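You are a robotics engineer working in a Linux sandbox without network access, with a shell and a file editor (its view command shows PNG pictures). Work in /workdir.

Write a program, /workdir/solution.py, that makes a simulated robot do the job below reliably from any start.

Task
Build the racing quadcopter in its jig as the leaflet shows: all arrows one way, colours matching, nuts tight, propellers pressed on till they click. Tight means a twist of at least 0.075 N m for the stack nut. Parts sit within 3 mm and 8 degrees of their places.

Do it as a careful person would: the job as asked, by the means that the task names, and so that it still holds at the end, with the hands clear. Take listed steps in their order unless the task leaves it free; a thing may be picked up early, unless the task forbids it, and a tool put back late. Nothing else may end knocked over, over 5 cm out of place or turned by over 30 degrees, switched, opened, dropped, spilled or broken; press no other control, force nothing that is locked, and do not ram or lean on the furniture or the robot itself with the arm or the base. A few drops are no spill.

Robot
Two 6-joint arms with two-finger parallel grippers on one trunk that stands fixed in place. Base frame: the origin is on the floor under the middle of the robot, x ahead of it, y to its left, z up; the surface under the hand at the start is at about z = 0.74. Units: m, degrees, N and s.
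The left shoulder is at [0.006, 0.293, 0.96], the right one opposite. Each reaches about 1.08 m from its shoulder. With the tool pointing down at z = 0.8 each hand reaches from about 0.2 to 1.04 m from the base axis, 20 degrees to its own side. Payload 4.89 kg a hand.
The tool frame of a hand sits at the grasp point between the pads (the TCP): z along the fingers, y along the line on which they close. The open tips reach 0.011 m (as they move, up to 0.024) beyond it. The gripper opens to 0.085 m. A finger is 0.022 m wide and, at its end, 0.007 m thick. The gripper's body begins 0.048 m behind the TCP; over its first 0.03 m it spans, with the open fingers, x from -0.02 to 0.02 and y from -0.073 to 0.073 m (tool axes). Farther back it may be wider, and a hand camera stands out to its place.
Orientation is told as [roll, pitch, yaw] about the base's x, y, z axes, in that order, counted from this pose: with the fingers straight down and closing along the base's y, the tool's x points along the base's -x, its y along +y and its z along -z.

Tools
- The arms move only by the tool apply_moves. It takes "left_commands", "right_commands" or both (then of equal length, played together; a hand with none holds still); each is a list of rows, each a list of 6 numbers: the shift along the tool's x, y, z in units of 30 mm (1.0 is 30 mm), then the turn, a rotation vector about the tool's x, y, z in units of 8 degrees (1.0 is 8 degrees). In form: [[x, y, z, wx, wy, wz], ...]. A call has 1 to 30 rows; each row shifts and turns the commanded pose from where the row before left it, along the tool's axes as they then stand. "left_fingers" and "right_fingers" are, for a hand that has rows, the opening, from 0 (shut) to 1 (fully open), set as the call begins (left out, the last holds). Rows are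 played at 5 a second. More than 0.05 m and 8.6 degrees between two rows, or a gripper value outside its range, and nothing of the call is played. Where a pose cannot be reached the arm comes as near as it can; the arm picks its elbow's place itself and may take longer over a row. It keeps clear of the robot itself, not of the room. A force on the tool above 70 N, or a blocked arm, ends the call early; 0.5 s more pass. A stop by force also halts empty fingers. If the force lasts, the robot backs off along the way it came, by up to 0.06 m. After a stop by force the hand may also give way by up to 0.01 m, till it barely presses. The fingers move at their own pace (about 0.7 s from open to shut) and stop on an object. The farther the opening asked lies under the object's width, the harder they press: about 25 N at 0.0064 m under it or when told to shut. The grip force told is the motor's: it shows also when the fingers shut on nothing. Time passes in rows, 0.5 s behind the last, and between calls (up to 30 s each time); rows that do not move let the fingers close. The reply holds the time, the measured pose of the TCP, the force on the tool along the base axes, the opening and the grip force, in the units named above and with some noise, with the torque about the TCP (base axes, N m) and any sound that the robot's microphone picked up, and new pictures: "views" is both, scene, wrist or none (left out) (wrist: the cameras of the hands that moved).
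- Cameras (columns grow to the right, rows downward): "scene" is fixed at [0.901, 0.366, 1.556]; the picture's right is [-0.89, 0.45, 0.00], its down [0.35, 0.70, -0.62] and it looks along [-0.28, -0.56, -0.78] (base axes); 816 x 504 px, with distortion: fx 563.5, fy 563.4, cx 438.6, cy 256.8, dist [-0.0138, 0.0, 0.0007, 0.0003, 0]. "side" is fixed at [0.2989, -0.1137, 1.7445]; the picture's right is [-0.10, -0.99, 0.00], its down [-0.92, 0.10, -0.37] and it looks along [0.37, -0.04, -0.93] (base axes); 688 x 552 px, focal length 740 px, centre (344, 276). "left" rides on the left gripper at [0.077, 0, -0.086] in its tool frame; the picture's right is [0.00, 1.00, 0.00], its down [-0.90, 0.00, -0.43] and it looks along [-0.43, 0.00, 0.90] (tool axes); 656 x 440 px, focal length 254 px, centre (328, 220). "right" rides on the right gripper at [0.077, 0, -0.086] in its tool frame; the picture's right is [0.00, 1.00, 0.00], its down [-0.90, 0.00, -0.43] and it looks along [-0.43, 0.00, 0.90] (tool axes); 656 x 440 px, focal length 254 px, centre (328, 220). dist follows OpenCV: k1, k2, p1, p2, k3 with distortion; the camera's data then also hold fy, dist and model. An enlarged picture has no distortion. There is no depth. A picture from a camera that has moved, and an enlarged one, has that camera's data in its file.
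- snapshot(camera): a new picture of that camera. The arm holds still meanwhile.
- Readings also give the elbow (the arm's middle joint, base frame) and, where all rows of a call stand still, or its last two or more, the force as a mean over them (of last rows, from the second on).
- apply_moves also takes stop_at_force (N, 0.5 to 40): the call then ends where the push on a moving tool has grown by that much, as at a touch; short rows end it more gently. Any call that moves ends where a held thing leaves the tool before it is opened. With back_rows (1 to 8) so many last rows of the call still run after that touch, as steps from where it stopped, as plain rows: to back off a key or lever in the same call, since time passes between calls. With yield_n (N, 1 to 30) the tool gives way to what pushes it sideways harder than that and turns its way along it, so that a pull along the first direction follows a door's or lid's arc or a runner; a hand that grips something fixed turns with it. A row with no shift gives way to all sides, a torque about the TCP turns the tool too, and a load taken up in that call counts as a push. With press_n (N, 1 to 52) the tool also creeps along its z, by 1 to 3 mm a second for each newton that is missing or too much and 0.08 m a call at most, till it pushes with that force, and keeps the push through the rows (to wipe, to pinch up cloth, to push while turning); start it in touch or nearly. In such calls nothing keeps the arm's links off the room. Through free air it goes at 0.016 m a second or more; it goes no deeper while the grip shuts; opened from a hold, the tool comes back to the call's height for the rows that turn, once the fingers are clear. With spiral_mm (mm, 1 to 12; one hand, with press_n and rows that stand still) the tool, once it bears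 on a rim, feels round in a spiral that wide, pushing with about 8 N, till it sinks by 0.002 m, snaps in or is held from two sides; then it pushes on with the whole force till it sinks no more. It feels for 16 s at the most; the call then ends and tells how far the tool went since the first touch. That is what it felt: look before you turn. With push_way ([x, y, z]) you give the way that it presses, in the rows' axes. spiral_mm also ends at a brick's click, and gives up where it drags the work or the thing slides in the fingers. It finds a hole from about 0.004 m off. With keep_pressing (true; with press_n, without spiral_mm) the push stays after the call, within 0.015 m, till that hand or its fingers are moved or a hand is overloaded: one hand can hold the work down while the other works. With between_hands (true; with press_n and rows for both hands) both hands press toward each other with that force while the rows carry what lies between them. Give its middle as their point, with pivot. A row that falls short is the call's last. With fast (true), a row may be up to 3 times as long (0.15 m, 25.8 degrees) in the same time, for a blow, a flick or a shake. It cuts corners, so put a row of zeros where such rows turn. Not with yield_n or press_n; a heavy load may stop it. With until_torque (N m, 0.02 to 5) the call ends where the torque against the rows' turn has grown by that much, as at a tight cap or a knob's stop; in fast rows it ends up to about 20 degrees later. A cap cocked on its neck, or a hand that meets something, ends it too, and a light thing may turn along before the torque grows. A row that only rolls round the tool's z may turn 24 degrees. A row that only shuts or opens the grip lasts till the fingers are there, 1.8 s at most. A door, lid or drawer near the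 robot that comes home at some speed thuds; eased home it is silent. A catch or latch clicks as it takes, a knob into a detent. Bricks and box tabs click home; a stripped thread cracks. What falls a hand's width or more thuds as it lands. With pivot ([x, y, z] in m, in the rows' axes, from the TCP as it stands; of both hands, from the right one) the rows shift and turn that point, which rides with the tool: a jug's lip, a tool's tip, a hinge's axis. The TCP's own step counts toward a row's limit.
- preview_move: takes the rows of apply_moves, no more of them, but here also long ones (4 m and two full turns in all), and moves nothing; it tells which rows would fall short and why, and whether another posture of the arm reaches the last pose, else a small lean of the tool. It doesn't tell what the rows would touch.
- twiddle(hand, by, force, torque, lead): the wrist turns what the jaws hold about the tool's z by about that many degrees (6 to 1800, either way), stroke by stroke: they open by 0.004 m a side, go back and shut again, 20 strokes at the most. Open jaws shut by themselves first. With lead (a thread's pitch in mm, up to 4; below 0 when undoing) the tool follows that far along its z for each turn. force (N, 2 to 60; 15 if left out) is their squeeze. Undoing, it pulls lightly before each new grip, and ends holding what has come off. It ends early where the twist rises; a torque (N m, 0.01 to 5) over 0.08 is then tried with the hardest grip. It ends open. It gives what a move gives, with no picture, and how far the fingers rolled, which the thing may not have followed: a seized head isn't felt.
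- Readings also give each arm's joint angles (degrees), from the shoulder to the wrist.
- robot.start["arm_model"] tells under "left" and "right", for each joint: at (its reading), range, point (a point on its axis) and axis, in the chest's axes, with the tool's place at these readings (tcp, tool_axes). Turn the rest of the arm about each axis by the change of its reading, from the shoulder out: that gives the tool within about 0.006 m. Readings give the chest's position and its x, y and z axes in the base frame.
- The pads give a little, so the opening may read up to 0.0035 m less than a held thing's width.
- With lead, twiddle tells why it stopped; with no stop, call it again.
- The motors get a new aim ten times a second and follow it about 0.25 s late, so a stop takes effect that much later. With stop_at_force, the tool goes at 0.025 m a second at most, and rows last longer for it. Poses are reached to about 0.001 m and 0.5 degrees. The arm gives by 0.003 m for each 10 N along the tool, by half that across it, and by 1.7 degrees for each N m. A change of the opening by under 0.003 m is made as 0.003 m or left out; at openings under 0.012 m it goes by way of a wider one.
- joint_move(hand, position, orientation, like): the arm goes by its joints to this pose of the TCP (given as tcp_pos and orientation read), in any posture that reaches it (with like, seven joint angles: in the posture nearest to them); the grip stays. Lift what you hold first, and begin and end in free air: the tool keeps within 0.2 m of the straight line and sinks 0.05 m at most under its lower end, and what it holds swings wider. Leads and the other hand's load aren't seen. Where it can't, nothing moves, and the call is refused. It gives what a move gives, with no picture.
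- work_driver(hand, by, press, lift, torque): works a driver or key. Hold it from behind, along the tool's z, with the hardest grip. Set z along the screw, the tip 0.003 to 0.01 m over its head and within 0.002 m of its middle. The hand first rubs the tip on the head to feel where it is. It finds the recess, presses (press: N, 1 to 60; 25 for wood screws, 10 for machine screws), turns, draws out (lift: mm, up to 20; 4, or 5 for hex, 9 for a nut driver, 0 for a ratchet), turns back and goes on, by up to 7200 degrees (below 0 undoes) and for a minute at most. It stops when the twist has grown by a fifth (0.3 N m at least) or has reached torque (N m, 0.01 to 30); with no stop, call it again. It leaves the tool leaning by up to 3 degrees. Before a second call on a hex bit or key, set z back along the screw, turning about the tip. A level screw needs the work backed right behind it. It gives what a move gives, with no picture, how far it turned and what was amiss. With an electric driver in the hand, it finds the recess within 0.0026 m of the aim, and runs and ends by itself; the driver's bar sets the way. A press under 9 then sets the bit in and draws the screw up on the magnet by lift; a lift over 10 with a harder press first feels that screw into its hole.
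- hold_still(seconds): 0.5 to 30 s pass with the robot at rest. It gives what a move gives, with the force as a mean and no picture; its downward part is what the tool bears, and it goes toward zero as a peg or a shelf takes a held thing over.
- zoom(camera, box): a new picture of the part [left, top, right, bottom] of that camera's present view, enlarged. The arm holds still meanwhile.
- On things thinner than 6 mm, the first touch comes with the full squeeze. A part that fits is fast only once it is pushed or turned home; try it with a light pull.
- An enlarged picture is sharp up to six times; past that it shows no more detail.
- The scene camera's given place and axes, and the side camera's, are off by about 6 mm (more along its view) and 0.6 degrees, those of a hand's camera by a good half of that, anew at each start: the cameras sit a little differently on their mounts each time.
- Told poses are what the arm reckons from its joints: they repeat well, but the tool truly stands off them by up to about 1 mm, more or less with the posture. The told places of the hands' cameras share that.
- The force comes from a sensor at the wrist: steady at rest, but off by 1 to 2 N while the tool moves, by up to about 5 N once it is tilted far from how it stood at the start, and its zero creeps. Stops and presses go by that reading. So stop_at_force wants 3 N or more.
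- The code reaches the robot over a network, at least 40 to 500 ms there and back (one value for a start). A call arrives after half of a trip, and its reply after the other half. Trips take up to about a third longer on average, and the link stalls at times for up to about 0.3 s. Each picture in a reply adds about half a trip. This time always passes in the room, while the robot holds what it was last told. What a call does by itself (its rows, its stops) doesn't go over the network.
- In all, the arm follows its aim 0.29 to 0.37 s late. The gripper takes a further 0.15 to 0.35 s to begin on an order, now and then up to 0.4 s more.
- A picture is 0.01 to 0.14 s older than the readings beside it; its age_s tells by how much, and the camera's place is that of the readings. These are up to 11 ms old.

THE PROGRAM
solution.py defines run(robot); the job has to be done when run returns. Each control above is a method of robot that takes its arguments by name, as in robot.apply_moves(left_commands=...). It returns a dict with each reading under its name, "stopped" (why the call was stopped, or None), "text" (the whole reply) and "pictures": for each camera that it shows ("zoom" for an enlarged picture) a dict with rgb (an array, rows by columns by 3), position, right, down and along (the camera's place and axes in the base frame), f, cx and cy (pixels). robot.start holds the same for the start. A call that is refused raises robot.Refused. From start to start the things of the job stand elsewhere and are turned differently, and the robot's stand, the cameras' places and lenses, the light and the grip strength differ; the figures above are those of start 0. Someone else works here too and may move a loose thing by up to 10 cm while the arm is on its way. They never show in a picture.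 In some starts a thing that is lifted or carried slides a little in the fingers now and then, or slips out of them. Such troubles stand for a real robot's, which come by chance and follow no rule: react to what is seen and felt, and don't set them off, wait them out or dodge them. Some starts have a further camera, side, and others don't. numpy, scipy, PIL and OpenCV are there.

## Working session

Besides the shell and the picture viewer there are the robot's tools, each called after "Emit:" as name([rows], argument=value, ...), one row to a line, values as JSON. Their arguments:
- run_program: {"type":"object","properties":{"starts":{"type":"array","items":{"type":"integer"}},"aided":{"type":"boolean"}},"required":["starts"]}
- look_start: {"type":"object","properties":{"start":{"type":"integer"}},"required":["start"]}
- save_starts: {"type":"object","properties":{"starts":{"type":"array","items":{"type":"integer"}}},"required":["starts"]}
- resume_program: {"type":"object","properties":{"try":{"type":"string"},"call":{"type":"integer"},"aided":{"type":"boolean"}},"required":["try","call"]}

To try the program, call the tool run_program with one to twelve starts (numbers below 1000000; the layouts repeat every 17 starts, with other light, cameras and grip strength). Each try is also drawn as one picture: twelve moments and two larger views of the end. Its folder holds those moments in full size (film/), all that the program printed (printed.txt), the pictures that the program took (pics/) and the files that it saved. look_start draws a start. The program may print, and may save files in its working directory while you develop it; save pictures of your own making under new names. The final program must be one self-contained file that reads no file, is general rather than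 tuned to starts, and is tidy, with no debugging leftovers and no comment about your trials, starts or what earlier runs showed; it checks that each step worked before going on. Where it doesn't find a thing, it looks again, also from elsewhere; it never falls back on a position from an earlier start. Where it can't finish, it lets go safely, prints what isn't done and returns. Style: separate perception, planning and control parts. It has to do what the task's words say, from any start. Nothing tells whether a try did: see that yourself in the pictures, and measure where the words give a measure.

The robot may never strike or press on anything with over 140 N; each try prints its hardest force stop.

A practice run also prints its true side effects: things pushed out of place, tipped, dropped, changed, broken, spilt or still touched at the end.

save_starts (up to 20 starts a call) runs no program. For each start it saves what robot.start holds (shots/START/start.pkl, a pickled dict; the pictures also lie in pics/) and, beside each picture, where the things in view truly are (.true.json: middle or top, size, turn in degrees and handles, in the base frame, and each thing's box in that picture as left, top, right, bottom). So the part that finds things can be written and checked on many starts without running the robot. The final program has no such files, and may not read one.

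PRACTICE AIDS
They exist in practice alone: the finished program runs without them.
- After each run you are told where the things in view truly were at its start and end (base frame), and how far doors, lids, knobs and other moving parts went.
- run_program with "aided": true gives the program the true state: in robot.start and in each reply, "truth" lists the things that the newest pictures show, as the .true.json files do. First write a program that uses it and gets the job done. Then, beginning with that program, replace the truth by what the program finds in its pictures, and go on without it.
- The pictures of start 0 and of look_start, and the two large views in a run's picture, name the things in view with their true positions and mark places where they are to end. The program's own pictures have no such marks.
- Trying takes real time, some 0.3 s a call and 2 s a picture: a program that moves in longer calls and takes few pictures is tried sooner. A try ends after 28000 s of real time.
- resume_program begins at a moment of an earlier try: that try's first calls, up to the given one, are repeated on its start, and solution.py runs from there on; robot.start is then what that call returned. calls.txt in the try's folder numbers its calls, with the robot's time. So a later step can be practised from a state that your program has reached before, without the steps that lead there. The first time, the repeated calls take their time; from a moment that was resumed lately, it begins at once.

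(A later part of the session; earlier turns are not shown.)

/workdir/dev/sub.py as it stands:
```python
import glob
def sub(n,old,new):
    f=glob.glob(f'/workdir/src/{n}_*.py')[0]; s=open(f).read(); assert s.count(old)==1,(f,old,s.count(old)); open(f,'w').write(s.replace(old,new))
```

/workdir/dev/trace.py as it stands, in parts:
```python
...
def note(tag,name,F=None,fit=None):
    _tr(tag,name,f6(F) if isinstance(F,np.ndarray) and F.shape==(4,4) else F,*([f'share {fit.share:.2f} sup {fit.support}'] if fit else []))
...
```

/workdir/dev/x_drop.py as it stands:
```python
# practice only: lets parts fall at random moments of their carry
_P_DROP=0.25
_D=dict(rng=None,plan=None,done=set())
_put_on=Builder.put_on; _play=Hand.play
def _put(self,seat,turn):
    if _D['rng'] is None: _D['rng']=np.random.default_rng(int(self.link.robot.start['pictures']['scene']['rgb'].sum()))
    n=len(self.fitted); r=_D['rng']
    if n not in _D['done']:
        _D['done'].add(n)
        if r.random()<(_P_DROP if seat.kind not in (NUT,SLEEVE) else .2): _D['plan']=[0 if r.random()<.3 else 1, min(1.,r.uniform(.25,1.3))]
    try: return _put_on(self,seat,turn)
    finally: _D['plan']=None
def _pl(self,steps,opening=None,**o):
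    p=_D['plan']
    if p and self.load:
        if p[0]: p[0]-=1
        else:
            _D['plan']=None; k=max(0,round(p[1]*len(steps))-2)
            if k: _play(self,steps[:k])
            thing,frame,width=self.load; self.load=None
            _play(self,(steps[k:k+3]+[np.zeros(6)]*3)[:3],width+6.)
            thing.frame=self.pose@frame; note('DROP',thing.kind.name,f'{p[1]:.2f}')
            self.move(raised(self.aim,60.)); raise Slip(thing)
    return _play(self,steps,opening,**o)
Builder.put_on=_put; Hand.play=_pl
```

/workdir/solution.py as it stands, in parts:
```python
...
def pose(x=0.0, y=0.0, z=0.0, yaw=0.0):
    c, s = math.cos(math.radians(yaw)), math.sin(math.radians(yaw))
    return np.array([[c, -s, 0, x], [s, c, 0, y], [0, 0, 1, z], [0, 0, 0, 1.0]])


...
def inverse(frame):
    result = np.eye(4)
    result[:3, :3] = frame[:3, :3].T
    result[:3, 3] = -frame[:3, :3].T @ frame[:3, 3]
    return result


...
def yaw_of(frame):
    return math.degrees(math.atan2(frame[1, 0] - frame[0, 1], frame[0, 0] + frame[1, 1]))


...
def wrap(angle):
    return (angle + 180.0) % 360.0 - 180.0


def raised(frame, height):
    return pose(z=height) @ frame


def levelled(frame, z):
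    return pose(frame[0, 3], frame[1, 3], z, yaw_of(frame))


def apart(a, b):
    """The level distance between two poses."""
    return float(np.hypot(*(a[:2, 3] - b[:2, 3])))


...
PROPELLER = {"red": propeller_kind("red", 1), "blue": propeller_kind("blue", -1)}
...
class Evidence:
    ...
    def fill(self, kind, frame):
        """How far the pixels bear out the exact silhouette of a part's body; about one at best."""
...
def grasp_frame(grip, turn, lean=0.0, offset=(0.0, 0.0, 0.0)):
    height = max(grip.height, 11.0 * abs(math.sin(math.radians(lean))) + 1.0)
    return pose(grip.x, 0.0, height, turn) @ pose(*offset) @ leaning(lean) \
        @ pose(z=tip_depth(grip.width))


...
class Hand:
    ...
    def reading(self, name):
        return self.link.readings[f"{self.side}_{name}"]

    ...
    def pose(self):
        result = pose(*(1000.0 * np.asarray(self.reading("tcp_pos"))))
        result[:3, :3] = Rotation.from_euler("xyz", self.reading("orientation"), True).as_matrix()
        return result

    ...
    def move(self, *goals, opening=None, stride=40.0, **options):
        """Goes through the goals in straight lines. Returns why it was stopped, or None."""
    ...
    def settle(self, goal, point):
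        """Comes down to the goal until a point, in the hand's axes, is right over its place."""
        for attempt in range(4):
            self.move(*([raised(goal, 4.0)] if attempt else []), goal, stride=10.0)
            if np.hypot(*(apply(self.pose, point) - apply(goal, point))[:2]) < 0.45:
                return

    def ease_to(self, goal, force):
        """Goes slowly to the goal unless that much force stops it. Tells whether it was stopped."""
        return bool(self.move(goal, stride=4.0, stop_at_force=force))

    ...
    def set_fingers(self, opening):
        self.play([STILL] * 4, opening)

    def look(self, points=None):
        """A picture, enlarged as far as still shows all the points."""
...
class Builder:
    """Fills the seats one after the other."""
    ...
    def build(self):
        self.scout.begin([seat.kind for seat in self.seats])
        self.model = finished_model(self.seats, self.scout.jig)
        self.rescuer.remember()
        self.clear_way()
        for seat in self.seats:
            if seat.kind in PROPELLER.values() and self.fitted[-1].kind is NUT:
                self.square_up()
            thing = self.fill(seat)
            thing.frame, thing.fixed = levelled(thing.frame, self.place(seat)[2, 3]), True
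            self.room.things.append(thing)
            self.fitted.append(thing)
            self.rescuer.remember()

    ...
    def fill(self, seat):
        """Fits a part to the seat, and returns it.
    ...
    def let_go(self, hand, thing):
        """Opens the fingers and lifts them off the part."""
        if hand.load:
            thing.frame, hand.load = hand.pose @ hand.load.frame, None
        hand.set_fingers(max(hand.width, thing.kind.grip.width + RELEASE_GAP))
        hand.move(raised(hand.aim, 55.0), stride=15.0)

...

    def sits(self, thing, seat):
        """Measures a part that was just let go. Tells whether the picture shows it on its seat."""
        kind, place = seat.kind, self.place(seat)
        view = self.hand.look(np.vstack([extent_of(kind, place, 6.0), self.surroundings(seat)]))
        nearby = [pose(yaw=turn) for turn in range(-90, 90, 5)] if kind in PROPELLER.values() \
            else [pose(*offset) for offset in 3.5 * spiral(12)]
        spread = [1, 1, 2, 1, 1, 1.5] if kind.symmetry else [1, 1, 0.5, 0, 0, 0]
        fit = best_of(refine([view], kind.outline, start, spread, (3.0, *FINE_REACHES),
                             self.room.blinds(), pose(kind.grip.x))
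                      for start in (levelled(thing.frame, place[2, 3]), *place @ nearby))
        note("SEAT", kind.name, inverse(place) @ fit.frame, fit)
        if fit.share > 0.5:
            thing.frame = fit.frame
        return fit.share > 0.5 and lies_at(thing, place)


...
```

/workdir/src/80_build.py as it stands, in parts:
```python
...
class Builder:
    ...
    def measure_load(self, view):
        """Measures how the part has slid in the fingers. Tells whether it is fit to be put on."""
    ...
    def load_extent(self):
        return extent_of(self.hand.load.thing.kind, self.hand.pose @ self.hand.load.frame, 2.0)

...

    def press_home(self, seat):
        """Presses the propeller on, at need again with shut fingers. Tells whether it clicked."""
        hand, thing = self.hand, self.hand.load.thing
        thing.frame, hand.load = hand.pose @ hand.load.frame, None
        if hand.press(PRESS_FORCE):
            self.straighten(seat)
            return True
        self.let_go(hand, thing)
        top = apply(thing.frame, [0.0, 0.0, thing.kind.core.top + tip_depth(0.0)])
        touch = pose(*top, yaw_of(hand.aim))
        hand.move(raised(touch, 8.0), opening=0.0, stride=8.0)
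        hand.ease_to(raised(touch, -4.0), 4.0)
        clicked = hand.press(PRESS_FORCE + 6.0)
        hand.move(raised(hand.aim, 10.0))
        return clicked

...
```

```bash
cd /workdir; cat > /tmp/e.py <<'E'
exec(open('/workdir/dev/sub.py').read())
sub('80','''            thing = self.fill(seat)
''','''            thing = self.fill(seat)
            if seat.kind in PROPELLER.values():
                self.turn_true(thing, seat)
''')
sub('80','''    def sits(self, thing, seat):''','''    def turn_true(self, thing, seat):
        """Turns a propeller that stands askew on its shaft, by its hub, as the leaflet shows it."""
        hand = self.hand
        for _ in range(2):
            place = self.place(seat)
            askew = wrap(2.0 * yaw_of(inverse(place) @ thing.frame)) / 2.0
            if abs(askew) < 4.0 or apart(thing.frame, place) > 4.0:
                return
            hub = levelled(thing.frame, place[2, 3] + 1.5)
            goal = min((hub @ grasp_frame(seat.kind.grip, turn) for turn in seat.kind.grip.turns),
                       key=lambda frame: abs(wrap(yaw_of(frame) - yaw_of(hand.aim))))
            hand.settle(raised(goal, 16.0), np.zeros(3))
            if not hand.ease_to(goal, 5.0):
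                hand.set_fingers(0.0)
                hand.move(hand.aim @ pose(yaw=-askew))
            note("TRUE", seat.kind.name, f"{askew:.1f} {hand.width:.1f} {hand.reading('ft_torque')}")
            self.let_go(hand, thing)
            self.sits(thing, seat)

    def sits(self, thing, seat):''')
E
python3 /tmp/e.py
cat > dev/x_skew.py <<'E'
# practice only: puts every other propeller on askew
_put_on2=Builder.put_on
def _put2(self,seat,turn):
    n=len(self.fitted)
    return _put_on2(self,seat,turn+({16:11.,18:-14.}.get(n,0.)))
Builder.put_on=_put2
E
python3 dev/build.py | tail -3; awk 'length>100' solution.py | head; python3 dev/build.py dev/trace.py dev/x_cases.py dev/x_drop.py dev/x_skew.py | tail -2
```

```text
built 2723 lines
unused: ['motor_arm_kind'] []
built 2832 lines
```

Emit:
run_program(starts=[140,141,142,143,144,145,146,147])

```text
start 140: the program ran to its end; ended at 2610 s after 1035 calls; force stops 0; side effects: none; picture: runs/036_start140/film.png
truly, at the start (base frame, m): bottom plate middle [0.812, -0.058, 0.766], turned -89.0 degrees; motor arm middle [0.893, 0.092, 0.755], turned 144.0 degrees; spacer sleeve middle [0.798, -0.226, 0.746], turned 19.0 degrees; motor arm middle [0.604, 0.072, 0.755], turned 91.0 degrees; spacer sleeve middle [0.697, 0.095, 0.746], turned 160.0 degrees; motor arm middle [0.441, 0.036, 0.755], turned 111.0 degrees; spacer sleeve middle [0.757, -0.257, 0.746], turned 15.0 degrees; motor arm middle [0.787, 0.113, 0.755], turned 76.0 degrees; spacer sleeve middle [0.684, 0.233, 0.746], turned -80.0 degrees; speed controller middle [0.774, -0.585, 0.744], turned 116.0 degrees; flight controller middle [0.685, -0.376, 0.746], turned -83.0 degrees; top plate middle [0.783, -0.339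, 0.747], turned -107.0 degrees; push-on propeller middle [0.638, -0.297, 0.746], turned 74.0 degrees; stack nut middle [0.737, -0.013, 0.746], turned -19.0 degrees; push-on propeller middle [0.45, -0.166, 0.746], turned -12.0 degrees; stack nut middle [0.766, -0.225, 0.746], turned -167.0 degrees
truly, at the end (base frame, m): bottom plate middle [0.664, -0.183, 0.788], turned -102.0 degrees; motor arm middle [0.63, -0.128, 0.78], turned 124.0 degrees; spacer sleeve middle [0.681, -0.204, 0.784], turned 22.0 degrees; motor arm middle [0.611, -0.215, 0.78], turned -148.0 degrees; spacer sleeve middle [0.642, -0.196, 0.784], turned 134.0 degrees; motor arm middle [0.697, -0.235, 0.78], turned -60.0 degrees; spacer sleeve middle [0.689, -0.165, 0.784], turned 6.0 degrees; motor arm middle [0.719, -0.147, 0.78], turned 32.0 degrees; spacer sleeve middle [0.65, -0.157, 0.784], turned 150.0 degrees; speed controller middle [0.665, -0.181, 0.774], turned -102.0 degrees; flight controller middle [0.665, -0.181, 0.796], turned -102.0 degrees; top plate middle [0.665, -0.181, 0.799], turned -103.0 degrees; push-on propeller middle [0.603, -0.089, 0.795], turned 111.0 degrees; stack nut middle [0.68, -0.205, 0.814], turned -70.0 degrees; push-on propeller middle [0.572, -0.24, 0.795], turned 32.0 degrees; stack nut middle [0.689, -0.166, 0.814], turned -160.0 degrees

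start 141: the program ran to its end; ended at 2102 s after 849 calls; force stops 0; side effects: none; picture: runs/036_start141/film.png
truly, at the start (base frame, m): bottom plate middle [0.882, -0.218, 0.766], turned -109.0 degrees; motor arm middle [0.745, 0.101, 0.755], turned 11.0 degrees; spacer sleeve middle [0.789, -0.029, 0.746], turned -163.0 degrees; motor arm middle [0.518, -0.078, 0.755], turned 173.0 degrees; spacer sleeve middle [0.522, -0.353, 0.746], turned 123.0 degrees; motor arm middle [0.929, -0.044, 0.755], turned -48.0 degrees; spacer sleeve middle [0.588, -0.262, 0.746], turned 91.0 degrees; motor arm middle [0.691, -0.111, 0.755], turned 162.0 degrees; spacer sleeve middle [0.595, -0.146, 0.746], turned -133.0 degrees; speed controller middle [0.88, -0.333, 0.744], turned -114.0 degrees; flight controller middle [0.824, -0.442, 0.746], turned -95.0 degrees; top plate middle [0.547, -0.44, 0.747], turned -17.0 degrees; push-on propeller middle [0.633, -0.584, 0.746], turned -3.0 degrees; stack nut middle [0.554, -0.246, 0.746], turned 171.0 degrees; push-on propeller middle [0.485, -0.59, 0.746], turned 31.0 degrees; stack nut middle [0.711, -0.392, 0.746], turned 139.0 degrees
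truly, at the end (base frame, m): bottom plate middle [0.714, -0.283, 0.788], turned -103.0 degrees; motor arm middle [0.748, -0.335, 0.78], turned -59.0 degrees; spacer sleeve middle [0.739, -0.266, 0.784], turned -174.0 degrees; motor arm middle [0.768, -0.248, 0.78], turned 33.0 degrees; spacer sleeve middle [0.7, -0.257, 0.784], turned 142.0 degrees; motor arm middle [0.679, -0.228, 0.78], turned 125.0 degrees; spacer sleeve middle [0.73, -0.305, 0.784], turned 92.0 degrees; motor arm middle [0.661, -0.315, 0.78], turned -147.0 degrees; spacer sleeve middle [0.692, -0.296, 0.784], turned -148.0 degrees; speed controller middle [0.715, -0.281, 0.774], turned -103.0 degrees; flight controller middle [0.715, -0.281, 0.796], turned -102.0 degrees; top plate middle [0.715, -0.281, 0.799], turned -102.0 degrees; push-on propeller middle [0.772, -0.375, 0.795], turned -48.0 degrees; stack nut middle [0.73, -0.305, 0.814], turned 166.0 degrees; push-on propeller middle [0.622, -0.341, 0.795], turned 33.0 degrees; stack nut middle [0.739, -0.266, 0.814], turned 166.0 degrees

start 142: the program ran to its end; ended at 2088 s after 810 calls; force stops 0; side effects: none; picture: runs/036_start142/film.png
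truly, at the start (base frame, m): bottom plate middle [0.822, -0.196, 0.766], turned -97.0 degrees; motor arm middle [0.497, 0.218, 0.755], turned 51.0 degrees; spacer sleeve middle [0.605, 0.115, 0.746], turned 170.0 degrees; motor arm middle [0.718, 0.1, 0.755], turned 78.0 degrees; spacer sleeve middle [0.957, 0.043, 0.746], turned 178.0 degrees; motor arm middle [0.896, 0.174, 0.755], turned -44.0 degrees; spacer sleeve middle [0.545, -0.032, 0.746], turned 163.0 degrees; motor arm middle [0.79, 0.137, 0.755], turned 81.0 degrees; spacer sleeve middle [0.555, 0.07, 0.746], turned -35.0 degrees; speed controller middle [0.684, -0.388, 0.744], turned 157.0 degrees; flight controller middle [0.638, -0.038, 0.746], turned -116.0 degrees; top plate middle [0.512, -0.566, 0.747], turned 14.0 degrees; push-on propeller middle [0.547, -0.324, 0.746], turned 172.0 degrees; stack nut middle [0.483, -0.111, 0.746], turned -53.0 degrees; push-on propeller middle [0.464, -0.447, 0.746], turned -110.0 degrees; stack nut middle [0.49, -0.067, 0.746], turned -125.0 degrees
truly, at the end (base frame, m): bottom plate middle [0.664, -0.184, 0.788], turned -103.0 degrees; motor arm middle [0.698, -0.236, 0.78], turned -59.0 degrees; spacer sleeve middle [0.65, -0.158, 0.784], turned 142.0 degrees; motor arm middle [0.611, -0.215, 0.78], turned -147.0 degrees; spacer sleeve middle [0.689, -0.166, 0.784], turned 165.0 degrees; motor arm middle [0.63, -0.128, 0.78], turned 124.0 degrees; spacer sleeve middle [0.68, -0.205, 0.784], turned 150.0 degrees; motor arm middle [0.718, -0.148, 0.78], turned 32.0 degrees; spacer sleeve middle [0.642, -0.196, 0.784], turned -61.0 degrees; speed controller middle [0.665, -0.181, 0.774], turned -102.0 degrees; flight controller middle [0.665, -0.181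, 0.796], turned -102.0 degrees; top plate middle [0.665, -0.181, 0.799], turned -102.0 degrees; push-on propeller middle [0.721, -0.276, 0.795], turned -49.0 degrees; stack nut middle [0.65, -0.157, 0.814], turned -66.0 degrees; push-on propeller middle [0.572, -0.24, 0.795], turned -148.0 degrees; stack nut middle [0.641, -0.196, 0.814], turned -134.0 degrees

start 143: the program ran to its end; ended at 1723 s after 640 calls; force stops 0; side effects: none; picture: runs/036_start143/film.png
truly, at the start (base frame, m): bottom plate middle [0.878, -0.094, 0.766], turned -99.0 degrees; motor arm middle [0.6, 0.07, 0.755], turned 83.0 degrees; spacer sleeve middle [0.489, -0.202, 0.746], turned -167.0 degrees; motor arm middle [0.792, 0.035, 0.755], turned 75.0 degrees; spacer sleeve middle [0.548, -0.173, 0.746], turned -29.0 degrees; motor arm middle [0.701, 0.159, 0.755], turned -7.0 degrees; spacer sleeve middle [0.51, -0.093, 0.746], turned 59.0 degrees; motor arm middle [0.966, 0.027, 0.755], turned 173.0 degrees; spacer sleeve middle [0.846, -0.272, 0.746], turned -8.0 degrees; speed controller middle [0.746, -0.078, 0.744], turned 164.0 degrees; flight controller middle [0.815, -0.375, 0.746], turned -138.0 degrees; top plate middle [0.806, -0.467, 0.747], turned -179.0 degrees; push-on propeller middle [0.545, -0.634, 0.746], turned 37.0 degrees; stack nut middle [0.722, -0.377, 0.746], turned 146.0 degrees; push-on propeller middle [0.528, -0.415, 0.746], turned 72.0 degrees; stack nut middle [0.622, -0.125, 0.746], turned 48.0 degrees
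truly, at the end (base frame, m): bottom plate middle [0.714, -0.233, 0.788], turned -103.0 degrees; motor arm middle [0.748, -0.285, 0.78], turned -60.0 degrees; spacer sleeve middle [0.7, -0.207, 0.784], turned -164.0 degrees; motor arm middle [0.661, -0.265, 0.78], turned -148.0 degrees; spacer sleeve middle [0.692, -0.246, 0.784], turned -42.0 degrees; motor arm middle [0.68, -0.178, 0.78], turned 124.0 degrees; spacer sleeve middle [0.739, -0.215, 0.784], turned 47.0 degrees; motor arm middle [0.768, -0.197, 0.78], turned 32.0 degrees; spacer sleeve middle [0.731, -0.254, 0.784], turned -6.0 degrees; speed controller middle [0.715, -0.231, 0.774], turned -102.0 degrees; flight controller middle [0.715, -0.231, 0.796], turned -102.0 degrees; top plate middle [0.715, -0.231, 0.799], turned -103.0 degrees; push-on propeller middle [0.654, -0.139, 0.795], turned 111.0 degrees; stack nut middle [0.7, -0.207, 0.814], turned 171.0 degrees; push-on propeller middle [0.622, -0.29, 0.795], turned 32.0 degrees; stack nut middle [0.73, -0.255, 0.814], turned 76.0 degrees

start 144: the program ran to its end; ended at 2164 s after 863 calls; force stops 0; side effects: none; picture: runs/036_start144/film.png
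truly, at the start (base frame, m): bottom plate middle [0.82, -0.171, 0.766], turned -93.0 degrees; motor arm middle [0.492, -0.098, 0.755], turned 155.0 degrees; spacer sleeve middle [0.643, -0.035, 0.746], turned -51.0 degrees; motor arm middle [0.677, 0.178, 0.755], turned -30.0 degrees; spacer sleeve middle [0.69, 0.082, 0.746], turned -5.0 degrees; motor arm middle [0.901, 0.159, 0.755], turned -43.0 degrees; spacer sleeve middle [0.754, 0.053, 0.746], turned -145.0 degrees; motor arm middle [0.929, 0.016, 0.755], turned 6.0 degrees; spacer sleeve middle [0.629, -0.002, 0.746], turned -177.0 degrees; speed controller middle [0.745, -0.038, 0.744], turned 98.0 degrees; flight controller middle [0.777, -0.316, 0.746], turned 104.0 degrees; top plate middle [0.718, -0.396, 0.747], turned -88.0 degrees; push-on propeller middle [0.479, -0.304, 0.746], turned -69.0 degrees; stack nut middle [0.599, -0.055, 0.746], turned 61.0 degrees; push-on propeller middle [0.474, -0.398, 0.746], turned -54.0 degrees; stack nut middle [0.803, -0.525, 0.746], turned 178.0 degrees
truly, at the end (base frame, m): bottom plate middle [0.664, -0.183, 0.788], turned -103.0 degrees; motor arm middle [0.698, -0.235, 0.78], turned -59.0 degrees; spacer sleeve middle [0.68, -0.205, 0.784], turned -64.0 degrees; motor arm middle [0.611, -0.215, 0.78], turned -147.0 degrees; spacer sleeve middle [0.689, -0.166, 0.784], turned -20.0 degrees; motor arm middle [0.629, -0.128, 0.78], turned 124.0 degrees; spacer sleeve middle [0.65, -0.157, 0.784], turned -158.0 degrees; motor arm middle [0.718, -0.148, 0.78], turned 33.0 degrees; spacer sleeve middle [0.641, -0.196, 0.784], turned -146.0 degrees; speed controller middle [0.665, -0.181, 0.774], turned -103.0 degrees; flight controller middle [0.665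, -0.181, 0.796], turned -103.0 degrees; top plate middle [0.665, -0.181, 0.799], turned -103.0 degrees; push-on propeller middle [0.722, -0.275, 0.795], turned -48.0 degrees; stack nut middle [0.688, -0.166, 0.814], turned -19.0 degrees; push-on propeller middle [0.572, -0.24, 0.795], turned -147.0 degrees; stack nut middle [0.641, -0.196, 0.814], turned -148.0 degrees

start 145: the program ran to its end; ended at 1828 s after 752 calls; force stops 0; side effects: none; picture: runs/036_start145/film.png
truly, at the start (base frame, m): bottom plate middle [0.818, -0.223, 0.766], turned -92.0 degrees; motor arm middle [0.565, 0.004, 0.755], turned -79.0 degrees; spacer sleeve middle [0.509, -0.249, 0.746], turned 32.0 degrees; motor arm middle [0.68, 0.047, 0.755], turned 177.0 degrees; spacer sleeve middle [0.798, 0.042, 0.746], turned -54.0 degrees; motor arm middle [0.874, 0.043, 0.755], turned -58.0 degrees; spacer sleeve middle [0.786, -0.113, 0.746], turned -14.0 degrees; motor arm middle [0.676, -0.1, 0.755], turned 111.0 degrees; spacer sleeve middle [0.632, 0.095, 0.746], turned 145.0 degrees; speed controller middle [0.944, -0.07, 0.744], turned -89.0 degrees; flight controller middle [0.678, -0.441, 0.746], turned 109.0 degrees; top plate middle [0.773, -0.483, 0.747], turned 17.0 degrees; push-on propeller middle [0.506, -0.614, 0.746], turned -43.0 degrees; stack nut middle [0.48, -0.363, 0.746], turned 85.0 degrees; push-on propeller middle [0.479, -0.469, 0.746], turned -22.0 degrees; stack nut middle [0.634, -0.512, 0.746], turned -35.0 degrees
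truly, at the end (base frame, m): bottom plate middle [0.664, -0.283, 0.788], turned -103.0 degrees; motor arm middle [0.698, -0.336, 0.78], turned -60.0 degrees; spacer sleeve middle [0.68, -0.305, 0.784], turned 20.0 degrees; motor arm middle [0.718, -0.247, 0.78], turned 32.0 degrees; spacer sleeve middle [0.649, -0.257, 0.784], turned -66.0 degrees; motor arm middle [0.63, -0.228, 0.78], turned 125.0 degrees; spacer sleeve middle [0.641, -0.296, 0.784], turned -27.0 degrees; motor arm middle [0.611, -0.315, 0.78], turned -147.0 degrees; spacer sleeve middle [0.688, -0.266, 0.784], turned 117.0 degrees; speed controller middle [0.664, -0.281, 0.774], turned -102.0 degrees; flight controller middle [0.664, -0.281, 0.796], turned -102.0 degrees; top plate middle [0.664, -0.281, 0.799], turned -102.0 degrees; push-on propeller middle [0.721, -0.376, 0.795], turned -49.0 degrees; stack nut middle [0.68, -0.305, 0.814], turned 86.0 degrees; push-on propeller middle [0.572, -0.341, 0.795], turned 32.0 degrees; stack nut middle [0.641, -0.296, 0.814], turned -12.0 degrees

start 146: the program ran to its end; ended at 2218 s after 899 calls; force stops 0; side effects: none; picture: runs/036_start146/film.png
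truly, at the start (base frame, m): bottom plate middle [0.89, -0.124, 0.766], turned -91.0 degrees; motor arm middle [0.645, 0.001, 0.755], turned -85.0 degrees; spacer sleeve middle [0.589, -0.203, 0.746], turned -154.0 degrees; motor arm middle [0.771, -0.002, 0.755], turned 128.0 degrees; spacer sleeve middle [0.747, -0.348, 0.746], turned -150.0 degrees; motor arm middle [0.887, 0.025, 0.755], turned 73.0 degrees; spacer sleeve middle [0.969, -0.049, 0.746], turned 1.0 degrees; motor arm middle [0.854, 0.151, 0.755], turned 179.0 degrees; spacer sleeve middle [0.694, 0.091, 0.746], turned -54.0 degrees; speed controller middle [0.615, -0.351, 0.744], turned 163.0 degrees; flight controller middle [0.847, -0.31, 0.746], turned -117.0 degrees; top plate middle [0.833, -0.599, 0.747], turned 115.0 degrees; push-on propeller middle [0.423, -0.38, 0.746], turned -154.0 degrees; stack nut middle [0.853, -0.48, 0.746], turned -45.0 degrees; push-on propeller middle [0.449, -0.521, 0.746], turned 38.0 degrees; stack nut middle [0.753, -0.44, 0.746], turned 73.0 degrees
truly, at the end (base frame, m): bottom plate middle [0.714, -0.233, 0.788], turned -103.0 degrees; motor arm middle [0.747, -0.285, 0.78], turned -60.0 degrees; spacer sleeve middle [0.73, -0.254, 0.784], turned -151.0 degrees; motor arm middle [0.661, -0.265, 0.78], turned -147.0 degrees; spacer sleeve middle [0.7, -0.208, 0.784], turned -133.0 degrees; motor arm middle [0.68, -0.178, 0.78], turned 124.0 degrees; spacer sleeve middle [0.739, -0.216, 0.784], turned -11.0 degrees; motor arm middle [0.769, -0.197, 0.78], turned 32.0 degrees; spacer sleeve middle [0.691, -0.246, 0.784], turned -82.0 degrees; speed controller middle [0.715, -0.231, 0.774], turned -102.0 degrees; flight controller middle [0.715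, -0.231, 0.796], turned -102.0 degrees; top plate middle [0.715, -0.231, 0.799], turned -102.0 degrees; push-on propeller middle [0.654, -0.139, 0.795], turned -70.0 degrees; stack nut middle [0.739, -0.216, 0.814], turned -25.0 degrees; push-on propeller middle [0.622, -0.29, 0.795], turned 33.0 degrees; stack nut middle [0.7, -0.207, 0.814], turned 92.0 degrees

start 147: the program ran to its end; ended at 2237 s after 819 calls; force stops 0; side effects: none; picture: runs/036_start147/film.png
truly, at the start (base frame, m): bottom plate middle [0.897, -0.18, 0.766], turned -96.0 degrees; motor arm middle [0.582, 0.019, 0.755], turned 54.0 degrees; spacer sleeve middle [0.669, 0.05, 0.746], turned -114.0 degrees; motor arm middle [0.781, 0.013, 0.755], turned 174.0 degrees; spacer sleeve middle [0.746, -0.091, 0.746], turned 87.0 degrees; motor arm middle [0.931, -0.007, 0.755], turned 176.0 degrees; spacer sleeve middle [0.767, -0.412, 0.746], turned 178.0 degrees; motor arm middle [0.953, 0.107, 0.755], turned 171.0 degrees; spacer sleeve middle [0.628, -0.153, 0.746], turned -67.0 degrees; speed controller middle [0.848, -0.319, 0.744], turned -101.0 degrees; flight controller middle [0.854, -0.425, 0.746], turned -106.0 degrees; top plate middle [0.882, -0.631, 0.747], turned -168.0 degrees; push-on propeller middle [0.551, -0.304, 0.746], turned 98.0 degrees; stack nut middle [0.576, -0.521, 0.746], turned 122.0 degrees; push-on propeller middle [0.456, -0.378, 0.746], turned 105.0 degrees; stack nut middle [0.588, -0.575, 0.746], turned -35.0 degrees
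truly, at the end (base frame, m): bottom plate middle [0.714, -0.284, 0.788], turned -103.0 degrees; motor arm middle [0.748, -0.335, 0.78], turned -59.0 degrees; spacer sleeve middle [0.739, -0.266, 0.784], turned -156.0 degrees; motor arm middle [0.661, -0.315, 0.78], turned -148.0 degrees; spacer sleeve middle [0.692, -0.296, 0.784], turned -115.0 degrees; motor arm middle [0.68, -0.228, 0.78], turned 124.0 degrees; spacer sleeve middle [0.7, -0.257, 0.784], turned -82.0 degrees; motor arm middle [0.769, -0.247, 0.78], turned 33.0 degrees; spacer sleeve middle [0.73, -0.305, 0.784], turned -155.0 degrees; speed controller middle [0.715, -0.281, 0.774], turned -102.0 degrees; flight controller middle [0.715, -0.281, 0.796], turned -103.0 degrees; top plate middle [0.715, -0.281, 0.799], turned -103.0 degrees; push-on propeller middle [0.772, -0.375, 0.795], turned 132.0 degrees; stack nut middle [0.691, -0.296, 0.814], turned 143.0 degrees; push-on propeller middle [0.622, -0.34, 0.795], turned 32.0 degrees; stack nut middle [0.739, -0.266, 0.814], turned -3.0 degrees
```

```bash
cd /workdir; grep -h "^TRUE" runs/036_*/trace.txt | head -12; n=$(grep -n "^TRUE" runs/036_start143/trace.txt | head -1 | cut -d: -f1); sed -n "$((n-18)),$((n+16))p" runs/036_start143/trace.txt | cut -c1-200; grep -c "^DROP" runs/036_*/trace.txt; cat runs/036_*/printed.txt | head
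```

```text
TRUE red propeller 11.5 15.5 [-0.13, 0.12, 0.14]
TRUE red propeller 9.9 15.5 [-0.09, 0.14, 0.14]
TRUE red propeller -13.1 15.5 [0.04, 0.19, -0.15]
TRUE red propeller -11.5 15.5 [0.0, 0.2, -0.14]
TRUE red propeller 12.7 15.6 [-0.08, -0.12, 0.14]
TRUE red propeller 12.7 15.6 [-0.01, -0.02, 0.12]
TRUE red propeller -14.3 15.6 [0.0, -0.04, -0.16]
TRUE red propeller -13.0 15.6 [0.03, -0.03, -0.15]
TRUE red propeller 10.9 15.5 [0.0, 0.16, 0.18]
TRUE red propeller 10.1 15.5 [0.01, 0.18, 0.17]
TRUE red propeller -12.1 15.5 [0.05, 0.15, -0.2]
TRUE red propeller -9.9 15.5 [0.07, 0.21, -0.2]
  #505 t=1489.9 apply r 2  p=[772.9, -324.1, 825.7] o=[-0.1, 0.1, 43.2] F=[0.8, 0.0, 0.8] w=15.8 g=27.8
  #506 t=1491.7 apply r 4 {'stop_at_force': 8.0} p=[773.4, -324.1, 816.7] o=[-0.8, -0.1, 43.2] F=[-1.3, 0.7, 6.8] w=15.8 g=27.6
DEPTH red propeller [0.5, -0.45, 0.04, -0.12, -0.29, -0.08]
  #507 t=1494.2 apply r 8 {'press_n': 26.0} p=[773.5, -324.1, 812.3] o=[-0.8, -0.3, 43.3] F=[-4.6, 0.1, 26.0] w=15.8 g=28.2 heard: snap
  #508 t=1496.0 apply r 4  p=[773.8, -324.2, 812.3] o=[-0.8, -0.3, 43.3] F=[1.2, 0.8, 9.8] w=15.8 g=28.0
  #509 t=1497.7 apply r 4  p=[773.7, -324.3, 812.3] o=[-0.7, -0.2, 43.2] F=[1.6, 0.8, 3.9] w=15.8 g=27.7
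  #510 t=1499.5 apply r 4  p=[773.1, -324.4, 812.3] o=[-0.7, -0.2, 43.1] F=[1.8, 0.5, 3.4] w=15.8 g=27.6
  #511 t=1501.2 apply r 4  p=[773.2, -324.3, 812.3] o=[-0.6, -0.2, 43.5] F=[1.2, 0.9, 0.5] w=15.8 g=27.8
  #512 t=1502.3 apply r 1 {'stop_at_force': 7.0} p=[773.2, -324.3, 812.3] o=[-0.6, -0.2, 43.5] F=[1.2, 0.6, 0.3] w=15.8 g=27.5
STRAIGHT red motor arm -0.0 0.0
  #513 t=1504.5 apply r 4 {'right_fingers': 0.258} p=[773.2, -324.3, 812.3] o=[-0.6, -0.1, 43.5] F=[0.5, 0.4, 0.6] w=22.0 g=0.2
  #514 t=1507.2 apply r 4  p=[772.5, -323.5, 868.0] o=[-0.6, -0.1, 43.5] F=[0.3, -0.1, 0.2] w=22.0 g=0.0
  #515 pic165 right f=626.2
SEAT red propeller [-0.09, -0.13, -0.6, 11.09, 0.54, 0.75] share 0.95 sup 128
  #516 t=1510.2 apply r 4  p=[772.9, -323.6, 833.2] o=[0.1, 0.0, 43.0] F=[0.3, 0.0, 0.8] w=22.0 g=0.1
  #517 t=1512.1 apply r 5 {'stop_at_force': 5.0} p=[773.0, -323.2, 817.3] o=[0.1, 0.0, 43.0] F=[0.5, -0.4, 1.3] w=22.0 g=0.0
  #518 t=1514.3 apply r 4 {'right_fingers': 0.0} p=[772.9, -323.2, 817.3] o=[0.1, 0.0, 43.0] F=[0.5, -0.4, 1.7] w=15.8 g=27.8
  #519 t=1515.6 apply r 2  p=[772.6, -323.6, 817.4] o=[0.0, 0.1, 32.1] F=[-0.6, -0.3, 1.0] w=15.5 g=27.5
TRUE red propeller 11.1 15.5 [-0.09, 0.02, 0.1]
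  #520 t=1517.7 apply r 4 {'right_fingers': 0.258} p=[773.7, -323.6, 817.5] o=[0.0, 0.1, 32.1] F=[0.1, 0.3, 0.6] w=22.0 g=0.1
  #521 t=1519.5 apply r 4  p=[773.1, -323.6, 872.2] o=[0.0, 0.1, 32.1] F=[0.3, 0.2, -0.1] w=22.0 g=0.1
  #522 pic166 right f=651.2
SEAT red propeller [-0.89, 0.31, -0.81, 9.99, 0.68, 0.75] share 0.95 sup 130
  #523 t=1522.7 apply r 4  p=[772.3, -323.9, 833.0] o=[0.1, 0.2, 41.8] F=[0.4, -0.3, 0.9] w=22.0 g=0.1
  #524 t=1524.5 apply r 4 {'stop_at_force': 5.0} p=[772.4, -323.6, 817.6] o=[0.0, 0.0, 42.2] F=[0.6, -0.2, 0.4] w=22.0 g=0.1
  #525 t=1526.6 apply r 4 {'right_fingers': 0.0} p=[772.5, -323.7, 817.6] o=[0.0, 0.0, 42.2] F=[1.1, -0.8, 0.6] w=15.8 g=27.8
  #526 t=1527.9 apply r 2  p=[772.1, -324.0, 817.7] o=[0.0, 0.1, 32.3] F=[-0.2, -0.7, 1.4] w=15.5 g=27.5
TRUE red propeller 10.0 15.5 [-0.04, 0.08, 0.1]
  #527 t=1529.8 apply r 4 {'right_fingers': 0.258} p=[772.1, -324.0, 817.7] o=[0.0, 0.1, 32.3] F=[0.2, 0.2, 1.2] w=22.0 g=0.0
  #528 t=1531.6 apply r 4  p=[772.3, -323.8, 871.8] o=[0.0, 0.1, 32.3] F=[0.3, -0.6, 0.1] w=22.0 g=0.2
  #529 pic167 right f=652.0
SEAT red propeller [-2.22, 0.8, -1.07, 9.47, 0.45, 0.63] share 0.95 sup 130
  #530 t=1535.8 apply r 9 {'right_fingers': 1.0} p=[794.0, -89.0, 952.2] o=[-0.1, 13.7, -0.2] F=[0.3, -1.5, 0.1] w=85.3 g=0.0
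  #531 pic168 right f=418.8
  #532 t=1538.7 apply r 7 {'right_fingers': 1.0} p=[648.2, -231.2, 988.9] o=[0.1, -22.2, 0.0] F=[-0.6, 1.0, -0.1] w=85.3 g=0.0
runs/036_start140/trace.txt:8
runs/036_start141/trace.txt:4
runs/036_start142/trace.txt:5
runs/036_start143/trace.txt:0
runs/036_start144/trace.txt:4
runs/036_start145/trace.txt:2
runs/036_start146/trace.txt:5
runs/036_start147/trace.txt:4
```

```bash
cd /workdir; cp bak/src_034/80_build.py src/80_build.py; cat > /tmp/e.py <<'E'
exec(open('/workdir/dev/sub.py').read())
sub('80','''    def press_home(self, seat):
        """Presses the propeller on, at need again with shut fingers. Tells whether it clicked."""
        hand, thing = self.hand, self.hand.load.thing
''','''    def turn_true(self, seat):
        """Turns the propeller on its shaft as the leaflet shows it, before the click locks it."""
        hand = self.hand
        if self.measure_load(hand.look(self.load_extent())):
            askew = wrap(2.0 * yaw_of(inverse(self.place(seat)) @ hand.pose @ hand.load.frame)) / 2
            note("TRUE", seat.kind.name, f"{askew:.1f}")
            if abs(askew) > 3.0:
                hand.move(hand.aim @ pose(yaw=-askew))

    def press_home(self, seat):
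        """Presses the propeller on, at need again with shut fingers. Tells whether it clicked."""
        hand, thing = self.hand, self.hand.load.thing
        self.turn_true(seat)
''')
E
python3 /tmp/e.py; diff -r bak/src_034 src | head -30
python3 dev/build.py | tail -3; awk 'length>100' solution.py | head; python3 dev/build.py dev/trace.py dev/x_cases.py dev/x_skew.py | tail -2
```

```text
diff -r bak/src_034/80_build.py src/80_build.py
339a340,348
>     def turn_true(self, seat):
>         """Turns the propeller on its shaft as the leaflet shows it, before the click locks it."""
>         hand = self.hand
>         if self.measure_load(hand.look(self.load_extent())):
>             askew = wrap(2.0 * yaw_of(inverse(self.place(seat)) @ hand.pose @ hand.load.frame)) / 2
>             note("TRUE", seat.kind.name, f"{askew:.1f}")
>             if abs(askew) > 3.0:
>                 hand.move(hand.aim @ pose(yaw=-askew))
> 
342a352
>         self.turn_true(seat)
built 2712 lines
unused: ['motor_arm_kind'] []
built 2794 lines
```

Emit:
run_program(starts=[148,149,150,151])

```text
start 148: the program ran to its end; ended at 1769 s after 626 calls; force stops 0; side effects: none; picture: runs/037_start148/film.png
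truly, at the start (base frame, m): bottom plate middle [0.907, -0.101, 0.766], turned -111.0 degrees; motor arm middle [0.8, 0.094, 0.755], turned -119.0 degrees; spacer sleeve middle [0.704, 0.011, 0.746], turned 5.0 degrees; motor arm middle [0.462, -0.015, 0.755], turned -143.0 degrees; spacer sleeve middle [0.603, -0.323, 0.746], turned -37.0 degrees; motor arm middle [0.983, 0.057, 0.755], turned 135.0 degrees; spacer sleeve middle [0.895, 0.189, 0.746], turned 68.0 degrees; motor arm middle [0.586, 0.234, 0.755], turned -45.0 degrees; spacer sleeve middle [0.548, -0.098, 0.746], turned 64.0 degrees; speed controller middle [0.788, -0.037, 0.744], turned 149.0 degrees; flight controller middle [0.713, -0.352, 0.746], turned -56.0 degrees; top plate middle [0.809, -0.511, 0.747], turned -172.0 degrees; push-on propeller middle [0.427, -0.373, 0.746], turned -8.0 degrees; stack nut middle [0.521, -0.214, 0.746], turned -122.0 degrees; push-on propeller middle [0.517, -0.368, 0.746], turned -163.0 degrees; stack nut middle [0.673, -0.542, 0.746], turned -48.0 degrees
truly, at the end (base frame, m): bottom plate middle [0.714, -0.183, 0.788], turned -103.0 degrees; motor arm middle [0.748, -0.235, 0.78], turned -58.0 degrees; spacer sleeve middle [0.7, -0.157, 0.784], turned -8.0 degrees; motor arm middle [0.661, -0.215, 0.78], turned -148.0 degrees; spacer sleeve middle [0.729, -0.205, 0.784], turned -20.0 degrees; motor arm middle [0.68, -0.128, 0.78], turned 123.0 degrees; spacer sleeve middle [0.739, -0.166, 0.784], turned 56.0 degrees; motor arm middle [0.769, -0.147, 0.78], turned 33.0 degrees; spacer sleeve middle [0.69, -0.196, 0.784], turned 51.0 degrees; speed controller middle [0.715, -0.181, 0.774], turned -103.0 degrees; flight controller middle [0.715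, -0.181, 0.796], turned -103.0 degrees; top plate middle [0.715, -0.181, 0.799], turned -103.0 degrees; push-on propeller middle [0.773, -0.274, 0.795], turned -58.0 degrees; stack nut middle [0.73, -0.205, 0.814], turned -113.0 degrees; push-on propeller middle [0.622, -0.24, 0.795], turned -148.0 degrees; stack nut middle [0.739, -0.166, 0.814], turned -5.0 degrees

start 149: the program ran to its end; ended at 1651 s after 622 calls; force stops 0; side effects: none; picture: runs/037_start149/film.png
truly, at the start (base frame, m): bottom plate middle [0.849, -0.109, 0.766], turned -99.0 degrees; motor arm middle [0.702, 0.132, 0.755], turned 73.0 degrees; spacer sleeve middle [0.616, 0.2, 0.746], turned 47.0 degrees; motor arm middle [0.476, -0.078, 0.755], turned -53.0 degrees; spacer sleeve middle [0.696, -0.037, 0.746], turned -107.0 degrees; motor arm middle [0.833, 0.07, 0.755], turned 101.0 degrees; spacer sleeve middle [0.619, 0.031, 0.746], turned 35.0 degrees; motor arm middle [0.482, 0.072, 0.755], turned -32.0 degrees; spacer sleeve middle [0.773, -0.036, 0.746], turned -154.0 degrees; speed controller middle [0.825, -0.222, 0.744], turned -89.0 degrees; flight controller middle [0.771, -0.387, 0.746], turned -80.0 degrees; top plate middle [0.377, -0.35, 0.747], turned -40.0 degrees; push-on propeller middle [0.455, -0.241, 0.746], turned 176.0 degrees; stack nut middle [0.777, -0.498, 0.746], turned 72.0 degrees; push-on propeller middle [0.584, -0.332, 0.746], turned 90.0 degrees; stack nut middle [0.489, -0.402, 0.746], turned 7.0 degrees
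truly, at the end (base frame, m): bottom plate middle [0.664, -0.184, 0.788], turned -103.0 degrees; motor arm middle [0.698, -0.235, 0.78], turned -59.0 degrees; spacer sleeve middle [0.688, -0.166, 0.784], turned 20.0 degrees; motor arm middle [0.611, -0.215, 0.78], turned -148.0 degrees; spacer sleeve middle [0.68, -0.204, 0.784], turned -119.0 degrees; motor arm middle [0.63, -0.128, 0.78], turned 123.0 degrees; spacer sleeve middle [0.649, -0.157, 0.784], turned 23.0 degrees; motor arm middle [0.718, -0.148, 0.78], turned 33.0 degrees; spacer sleeve middle [0.641, -0.196, 0.784], turned -166.0 degrees; speed controller middle [0.664, -0.181, 0.774], turned -103.0 degrees; flight controller middle [0.665, -0.181, 0.796], turned -102.0 degrees; top plate middle [0.664, -0.181, 0.799], turned -102.0 degrees; push-on propeller middle [0.722, -0.275, 0.795], turned 121.0 degrees; stack nut middle [0.689, -0.166, 0.814], turned 110.0 degrees; push-on propeller middle [0.571, -0.239, 0.795], turned 32.0 degrees; stack nut middle [0.65, -0.157, 0.814], turned 47.0 degrees

start 150: the program ran to its end; ended at 1649 s after 665 calls; force stops 0; side effects: none; picture: runs/037_start150/film.png
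truly, at the start (base frame, m): bottom plate middle [0.836, -0.092, 0.766], turned -100.0 degrees; motor arm middle [0.577, 0.167, 0.755], turned 8.0 degrees; spacer sleeve middle [0.895, 0.045, 0.746], turned -40.0 degrees; motor arm middle [0.687, 0.056, 0.755], turned 64.0 degrees; spacer sleeve middle [0.547, -0.137, 0.746], turned -14.0 degrees; motor arm middle [0.714, -0.045, 0.755], turned -5.0 degrees; spacer sleeve middle [0.847, 0.012, 0.746], turned 102.0 degrees; motor arm middle [0.816, 0.097, 0.755], turned 119.0 degrees; spacer sleeve middle [0.612, -0.315, 0.746], turned -146.0 degrees; speed controller middle [0.792, -0.222, 0.744], turned 87.0 degrees; flight controller middle [0.773, -0.328, 0.746], turned -112.0 degrees; top plate middle [0.77, -0.427, 0.747], turned -108.0 degrees; push-on propeller middle [0.439, -0.238, 0.746], turned 79.0 degrees; stack nut middle [0.516, -0.083, 0.746], turned -100.0 degrees; push-on propeller middle [0.604, -0.358, 0.746], turned -100.0 degrees; stack nut middle [0.698, -0.546, 0.746], turned -118.0 degrees
truly, at the end (base frame, m): bottom plate middle [0.664, -0.184, 0.788], turned -103.0 degrees; motor arm middle [0.63, -0.128, 0.78], turned 123.0 degrees; spacer sleeve middle [0.688, -0.166, 0.784], turned -54.0 degrees; motor arm middle [0.611, -0.215, 0.78], turned -147.0 degrees; spacer sleeve middle [0.679, -0.205, 0.784], turned 5.0 degrees; motor arm middle [0.698, -0.235, 0.78], turned -58.0 degrees; spacer sleeve middle [0.649, -0.157, 0.784], turned 91.0 degrees; motor arm middle [0.718, -0.147, 0.78], turned 33.0 degrees; spacer sleeve middle [0.64, -0.196, 0.784], turned -129.0 degrees; speed controller middle [0.664, -0.182, 0.774], turned -103.0 degrees; flight controller middle [0.664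, -0.182, 0.796], turned -103.0 degrees; top plate middle [0.664, -0.181, 0.799], turned -102.0 degrees; push-on propeller middle [0.723, -0.275, 0.795], turned 122.0 degrees; stack nut middle [0.679, -0.205, 0.814], turned -110.0 degrees; push-on propeller middle [0.572, -0.241, 0.795], turned -147.0 degrees; stack nut middle [0.688, -0.166, 0.814], turned -80.0 degrees

start 151: the program ran to its end; ended at 1560 s after 623 calls; force stops 0; side effects: none; picture: runs/037_start151/film.png
truly, at the start (base frame, m): bottom plate middle [0.859, -0.057, 0.766], turned -117.0 degrees; motor arm middle [0.755, -0.029, 0.755], turned 86.0 degrees; spacer sleeve middle [0.521, -0.125, 0.746], turned 28.0 degrees; motor arm middle [0.693, 0.072, 0.755], turned -85.0 degrees; spacer sleeve middle [0.471, -0.143, 0.746], turned 174.0 degrees; motor arm middle [0.877, 0.083, 0.755], turned 163.0 degrees; spacer sleeve middle [0.639, 0.085, 0.746], turned 139.0 degrees; motor arm middle [0.474, 0.089, 0.755], turned 116.0 degrees; spacer sleeve middle [0.456, -0.09, 0.746], turned -3.0 degrees; speed controller middle [0.772, -0.477, 0.744], turned 126.0 degrees; flight controller middle [0.804, -0.325, 0.746], turned -106.0 degrees; top plate middle [0.612, -0.39, 0.747], turned 90.0 degrees; push-on propeller middle [0.696, -0.377, 0.746], turned -172.0 degrees; stack nut middle [0.426, -0.232, 0.746], turned -109.0 degrees; push-on propeller middle [0.463, -0.523, 0.746], turned -17.0 degrees; stack nut middle [0.785, -0.146, 0.746], turned -147.0 degrees
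truly, at the end (base frame, m): bottom plate middle [0.664, -0.184, 0.788], turned -101.0 degrees; motor arm middle [0.698, -0.235, 0.78], turned -59.0 degrees; spacer sleeve middle [0.68, -0.205, 0.784], turned 18.0 degrees; motor arm middle [0.717, -0.148, 0.78], turned 31.0 degrees; spacer sleeve middle [0.641, -0.197, 0.784], turned 163.0 degrees; motor arm middle [0.63, -0.128, 0.78], turned 122.0 degrees; spacer sleeve middle [0.687, -0.166, 0.784], turned 113.0 degrees; motor arm middle [0.611, -0.215, 0.78], turned -148.0 degrees; spacer sleeve middle [0.648, -0.158, 0.784], turned -14.0 degrees; speed controller middle [0.664, -0.181, 0.774], turned -101.0 degrees; flight controller middle [0.664, -0.181, 0.796], turned -101.0 degrees; top plate middle [0.664, -0.181, 0.799], turned -101.0 degrees; push-on propeller middle [0.606, -0.088, 0.795], turned -59.0 degrees; stack nut middle [0.68, -0.205, 0.814], turned -97.0 degrees; push-on propeller middle [0.757, -0.123, 0.795], turned 31.0 degrees; stack nut middle [0.688, -0.166, 0.814], turned -143.0 degrees
```

```bash
cd /workdir; cat runs/037_*/printed.txt; for d in runs/037_*; do grep "^TRUE\|^SEAT.*propeller" $d/trace.txt | sed -E 's/ propeller//; s/ sup.*//; s/\[[^,]*,[^,]*,[^,]*, ([^,]*),.*\]/\1/' | tr '\n' '|'; echo; done; cp -r src bak/src_038; python3 dev/build.py; awk 'length>100' solution.py; grep -n "note\b\|f6\|traceback\|pickle\|open(\|print(" solution.py; grep -n -i "trial\|start [0-9]\|run [0-9]\|debug\|TODO\|earlier run" solution.py; python3 -m pyflakes solution.py 2>&1 | head; cat dev/build.py | head -50
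```

```text
TRUE red 11.2|SEAT red 0.17 share 0.97|TRUE blue 0.2|SEAT blue -179.83 share 0.94|TRUE red -13.9|SEAT red 0.05 share 0.99|TRUE blue 0.2|SEAT blue -0.58 share 0.94|
TRUE red 11.0|SEAT red 1.28 share 0.97|TRUE blue 0.1|SEAT blue -0.44 share 0.95|TRUE red -14.1|SEAT red 1.98 share 0.96|TRUE blue 0.3|SEAT blue 0.06 share 0.93|
TRUE red 11.1|SEAT red 179.85 share 0.98|TRUE blue -0.1|SEAT blue 179.89 share 0.95|TRUE red -14.0|SEAT red -179.22 share 0.96|TRUE blue -0.0|SEAT blue -0.01 share 0.93|
TRUE red 11.2|SEAT red 0.0 share 0.97|TRUE blue 0.1|SEAT blue -179.95 share 0.97|TRUE red -13.9|SEAT red 0.47 share 0.98|TRUE blue -0.3|SEAT blue 0.64 share 0.97|
built 2712 lines
unused: ['motor_arm_kind'] []
1610:def is_open(room, arm, frame):
1622:    return next((frame for frame in frames if is_open(room, arm, frame)),
2133:            frame = next((frame for frame in frames if is_open(self.room, hand.arm, frame)), None)
2711:        print(f"Stopped by {trouble!r}. Not fitted: {left or 'nothing'}.")
python3.13: No module named pyflakes
import glob,sys,os
os.chdir('/workdir')
extra=sys.argv[1:]
files=sorted(glob.glob('src/*.py'))
s='\n\n'.join(open(f).read() for f in files+extra)
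import re
if not extra: s=re.sub(r'(?m)^ *note\(.*\n','',s)
open('solution.py','w').write(s)
compile(s,'solution.py','exec')
print('built',len(s.splitlines()),'lines')
import symtable,builtins,ast
top=symtable.symtable(s,'solution.py','exec')
known={x.get_name() for x in top.get_symbols() if x.is_assigned() or x.is_imported() or x.is_namespace()}|set(dir(builtins))
used=set()
def walk(t):
    for x in t.get_symbols():
        if x.is_global() and x.is_referenced():
            used.add(x.get_name())
            if x.get_name() not in known: print('UNDEFINED',x.get_name(),'in',t.get_name())
    for c in t.get_children(): walk(c)
walk(top)
tree=ast.parse(s)
attrs={n.attr for n in ast.walk(tree) if isinstance(n,ast.Attribute)}
if not extra:
    print('unused:',[x.get_name() for x in top.get_symbols() if x.get_name() not in used and x.get_name()!='run' and not x.is_referenced()],
      [m.name for c in tree.body if isinstance(c,ast.ClassDef) for m in c.body if isinstance(m,ast.FunctionDef) and m.name not in attrs and not m.name.startswith('__')])
```

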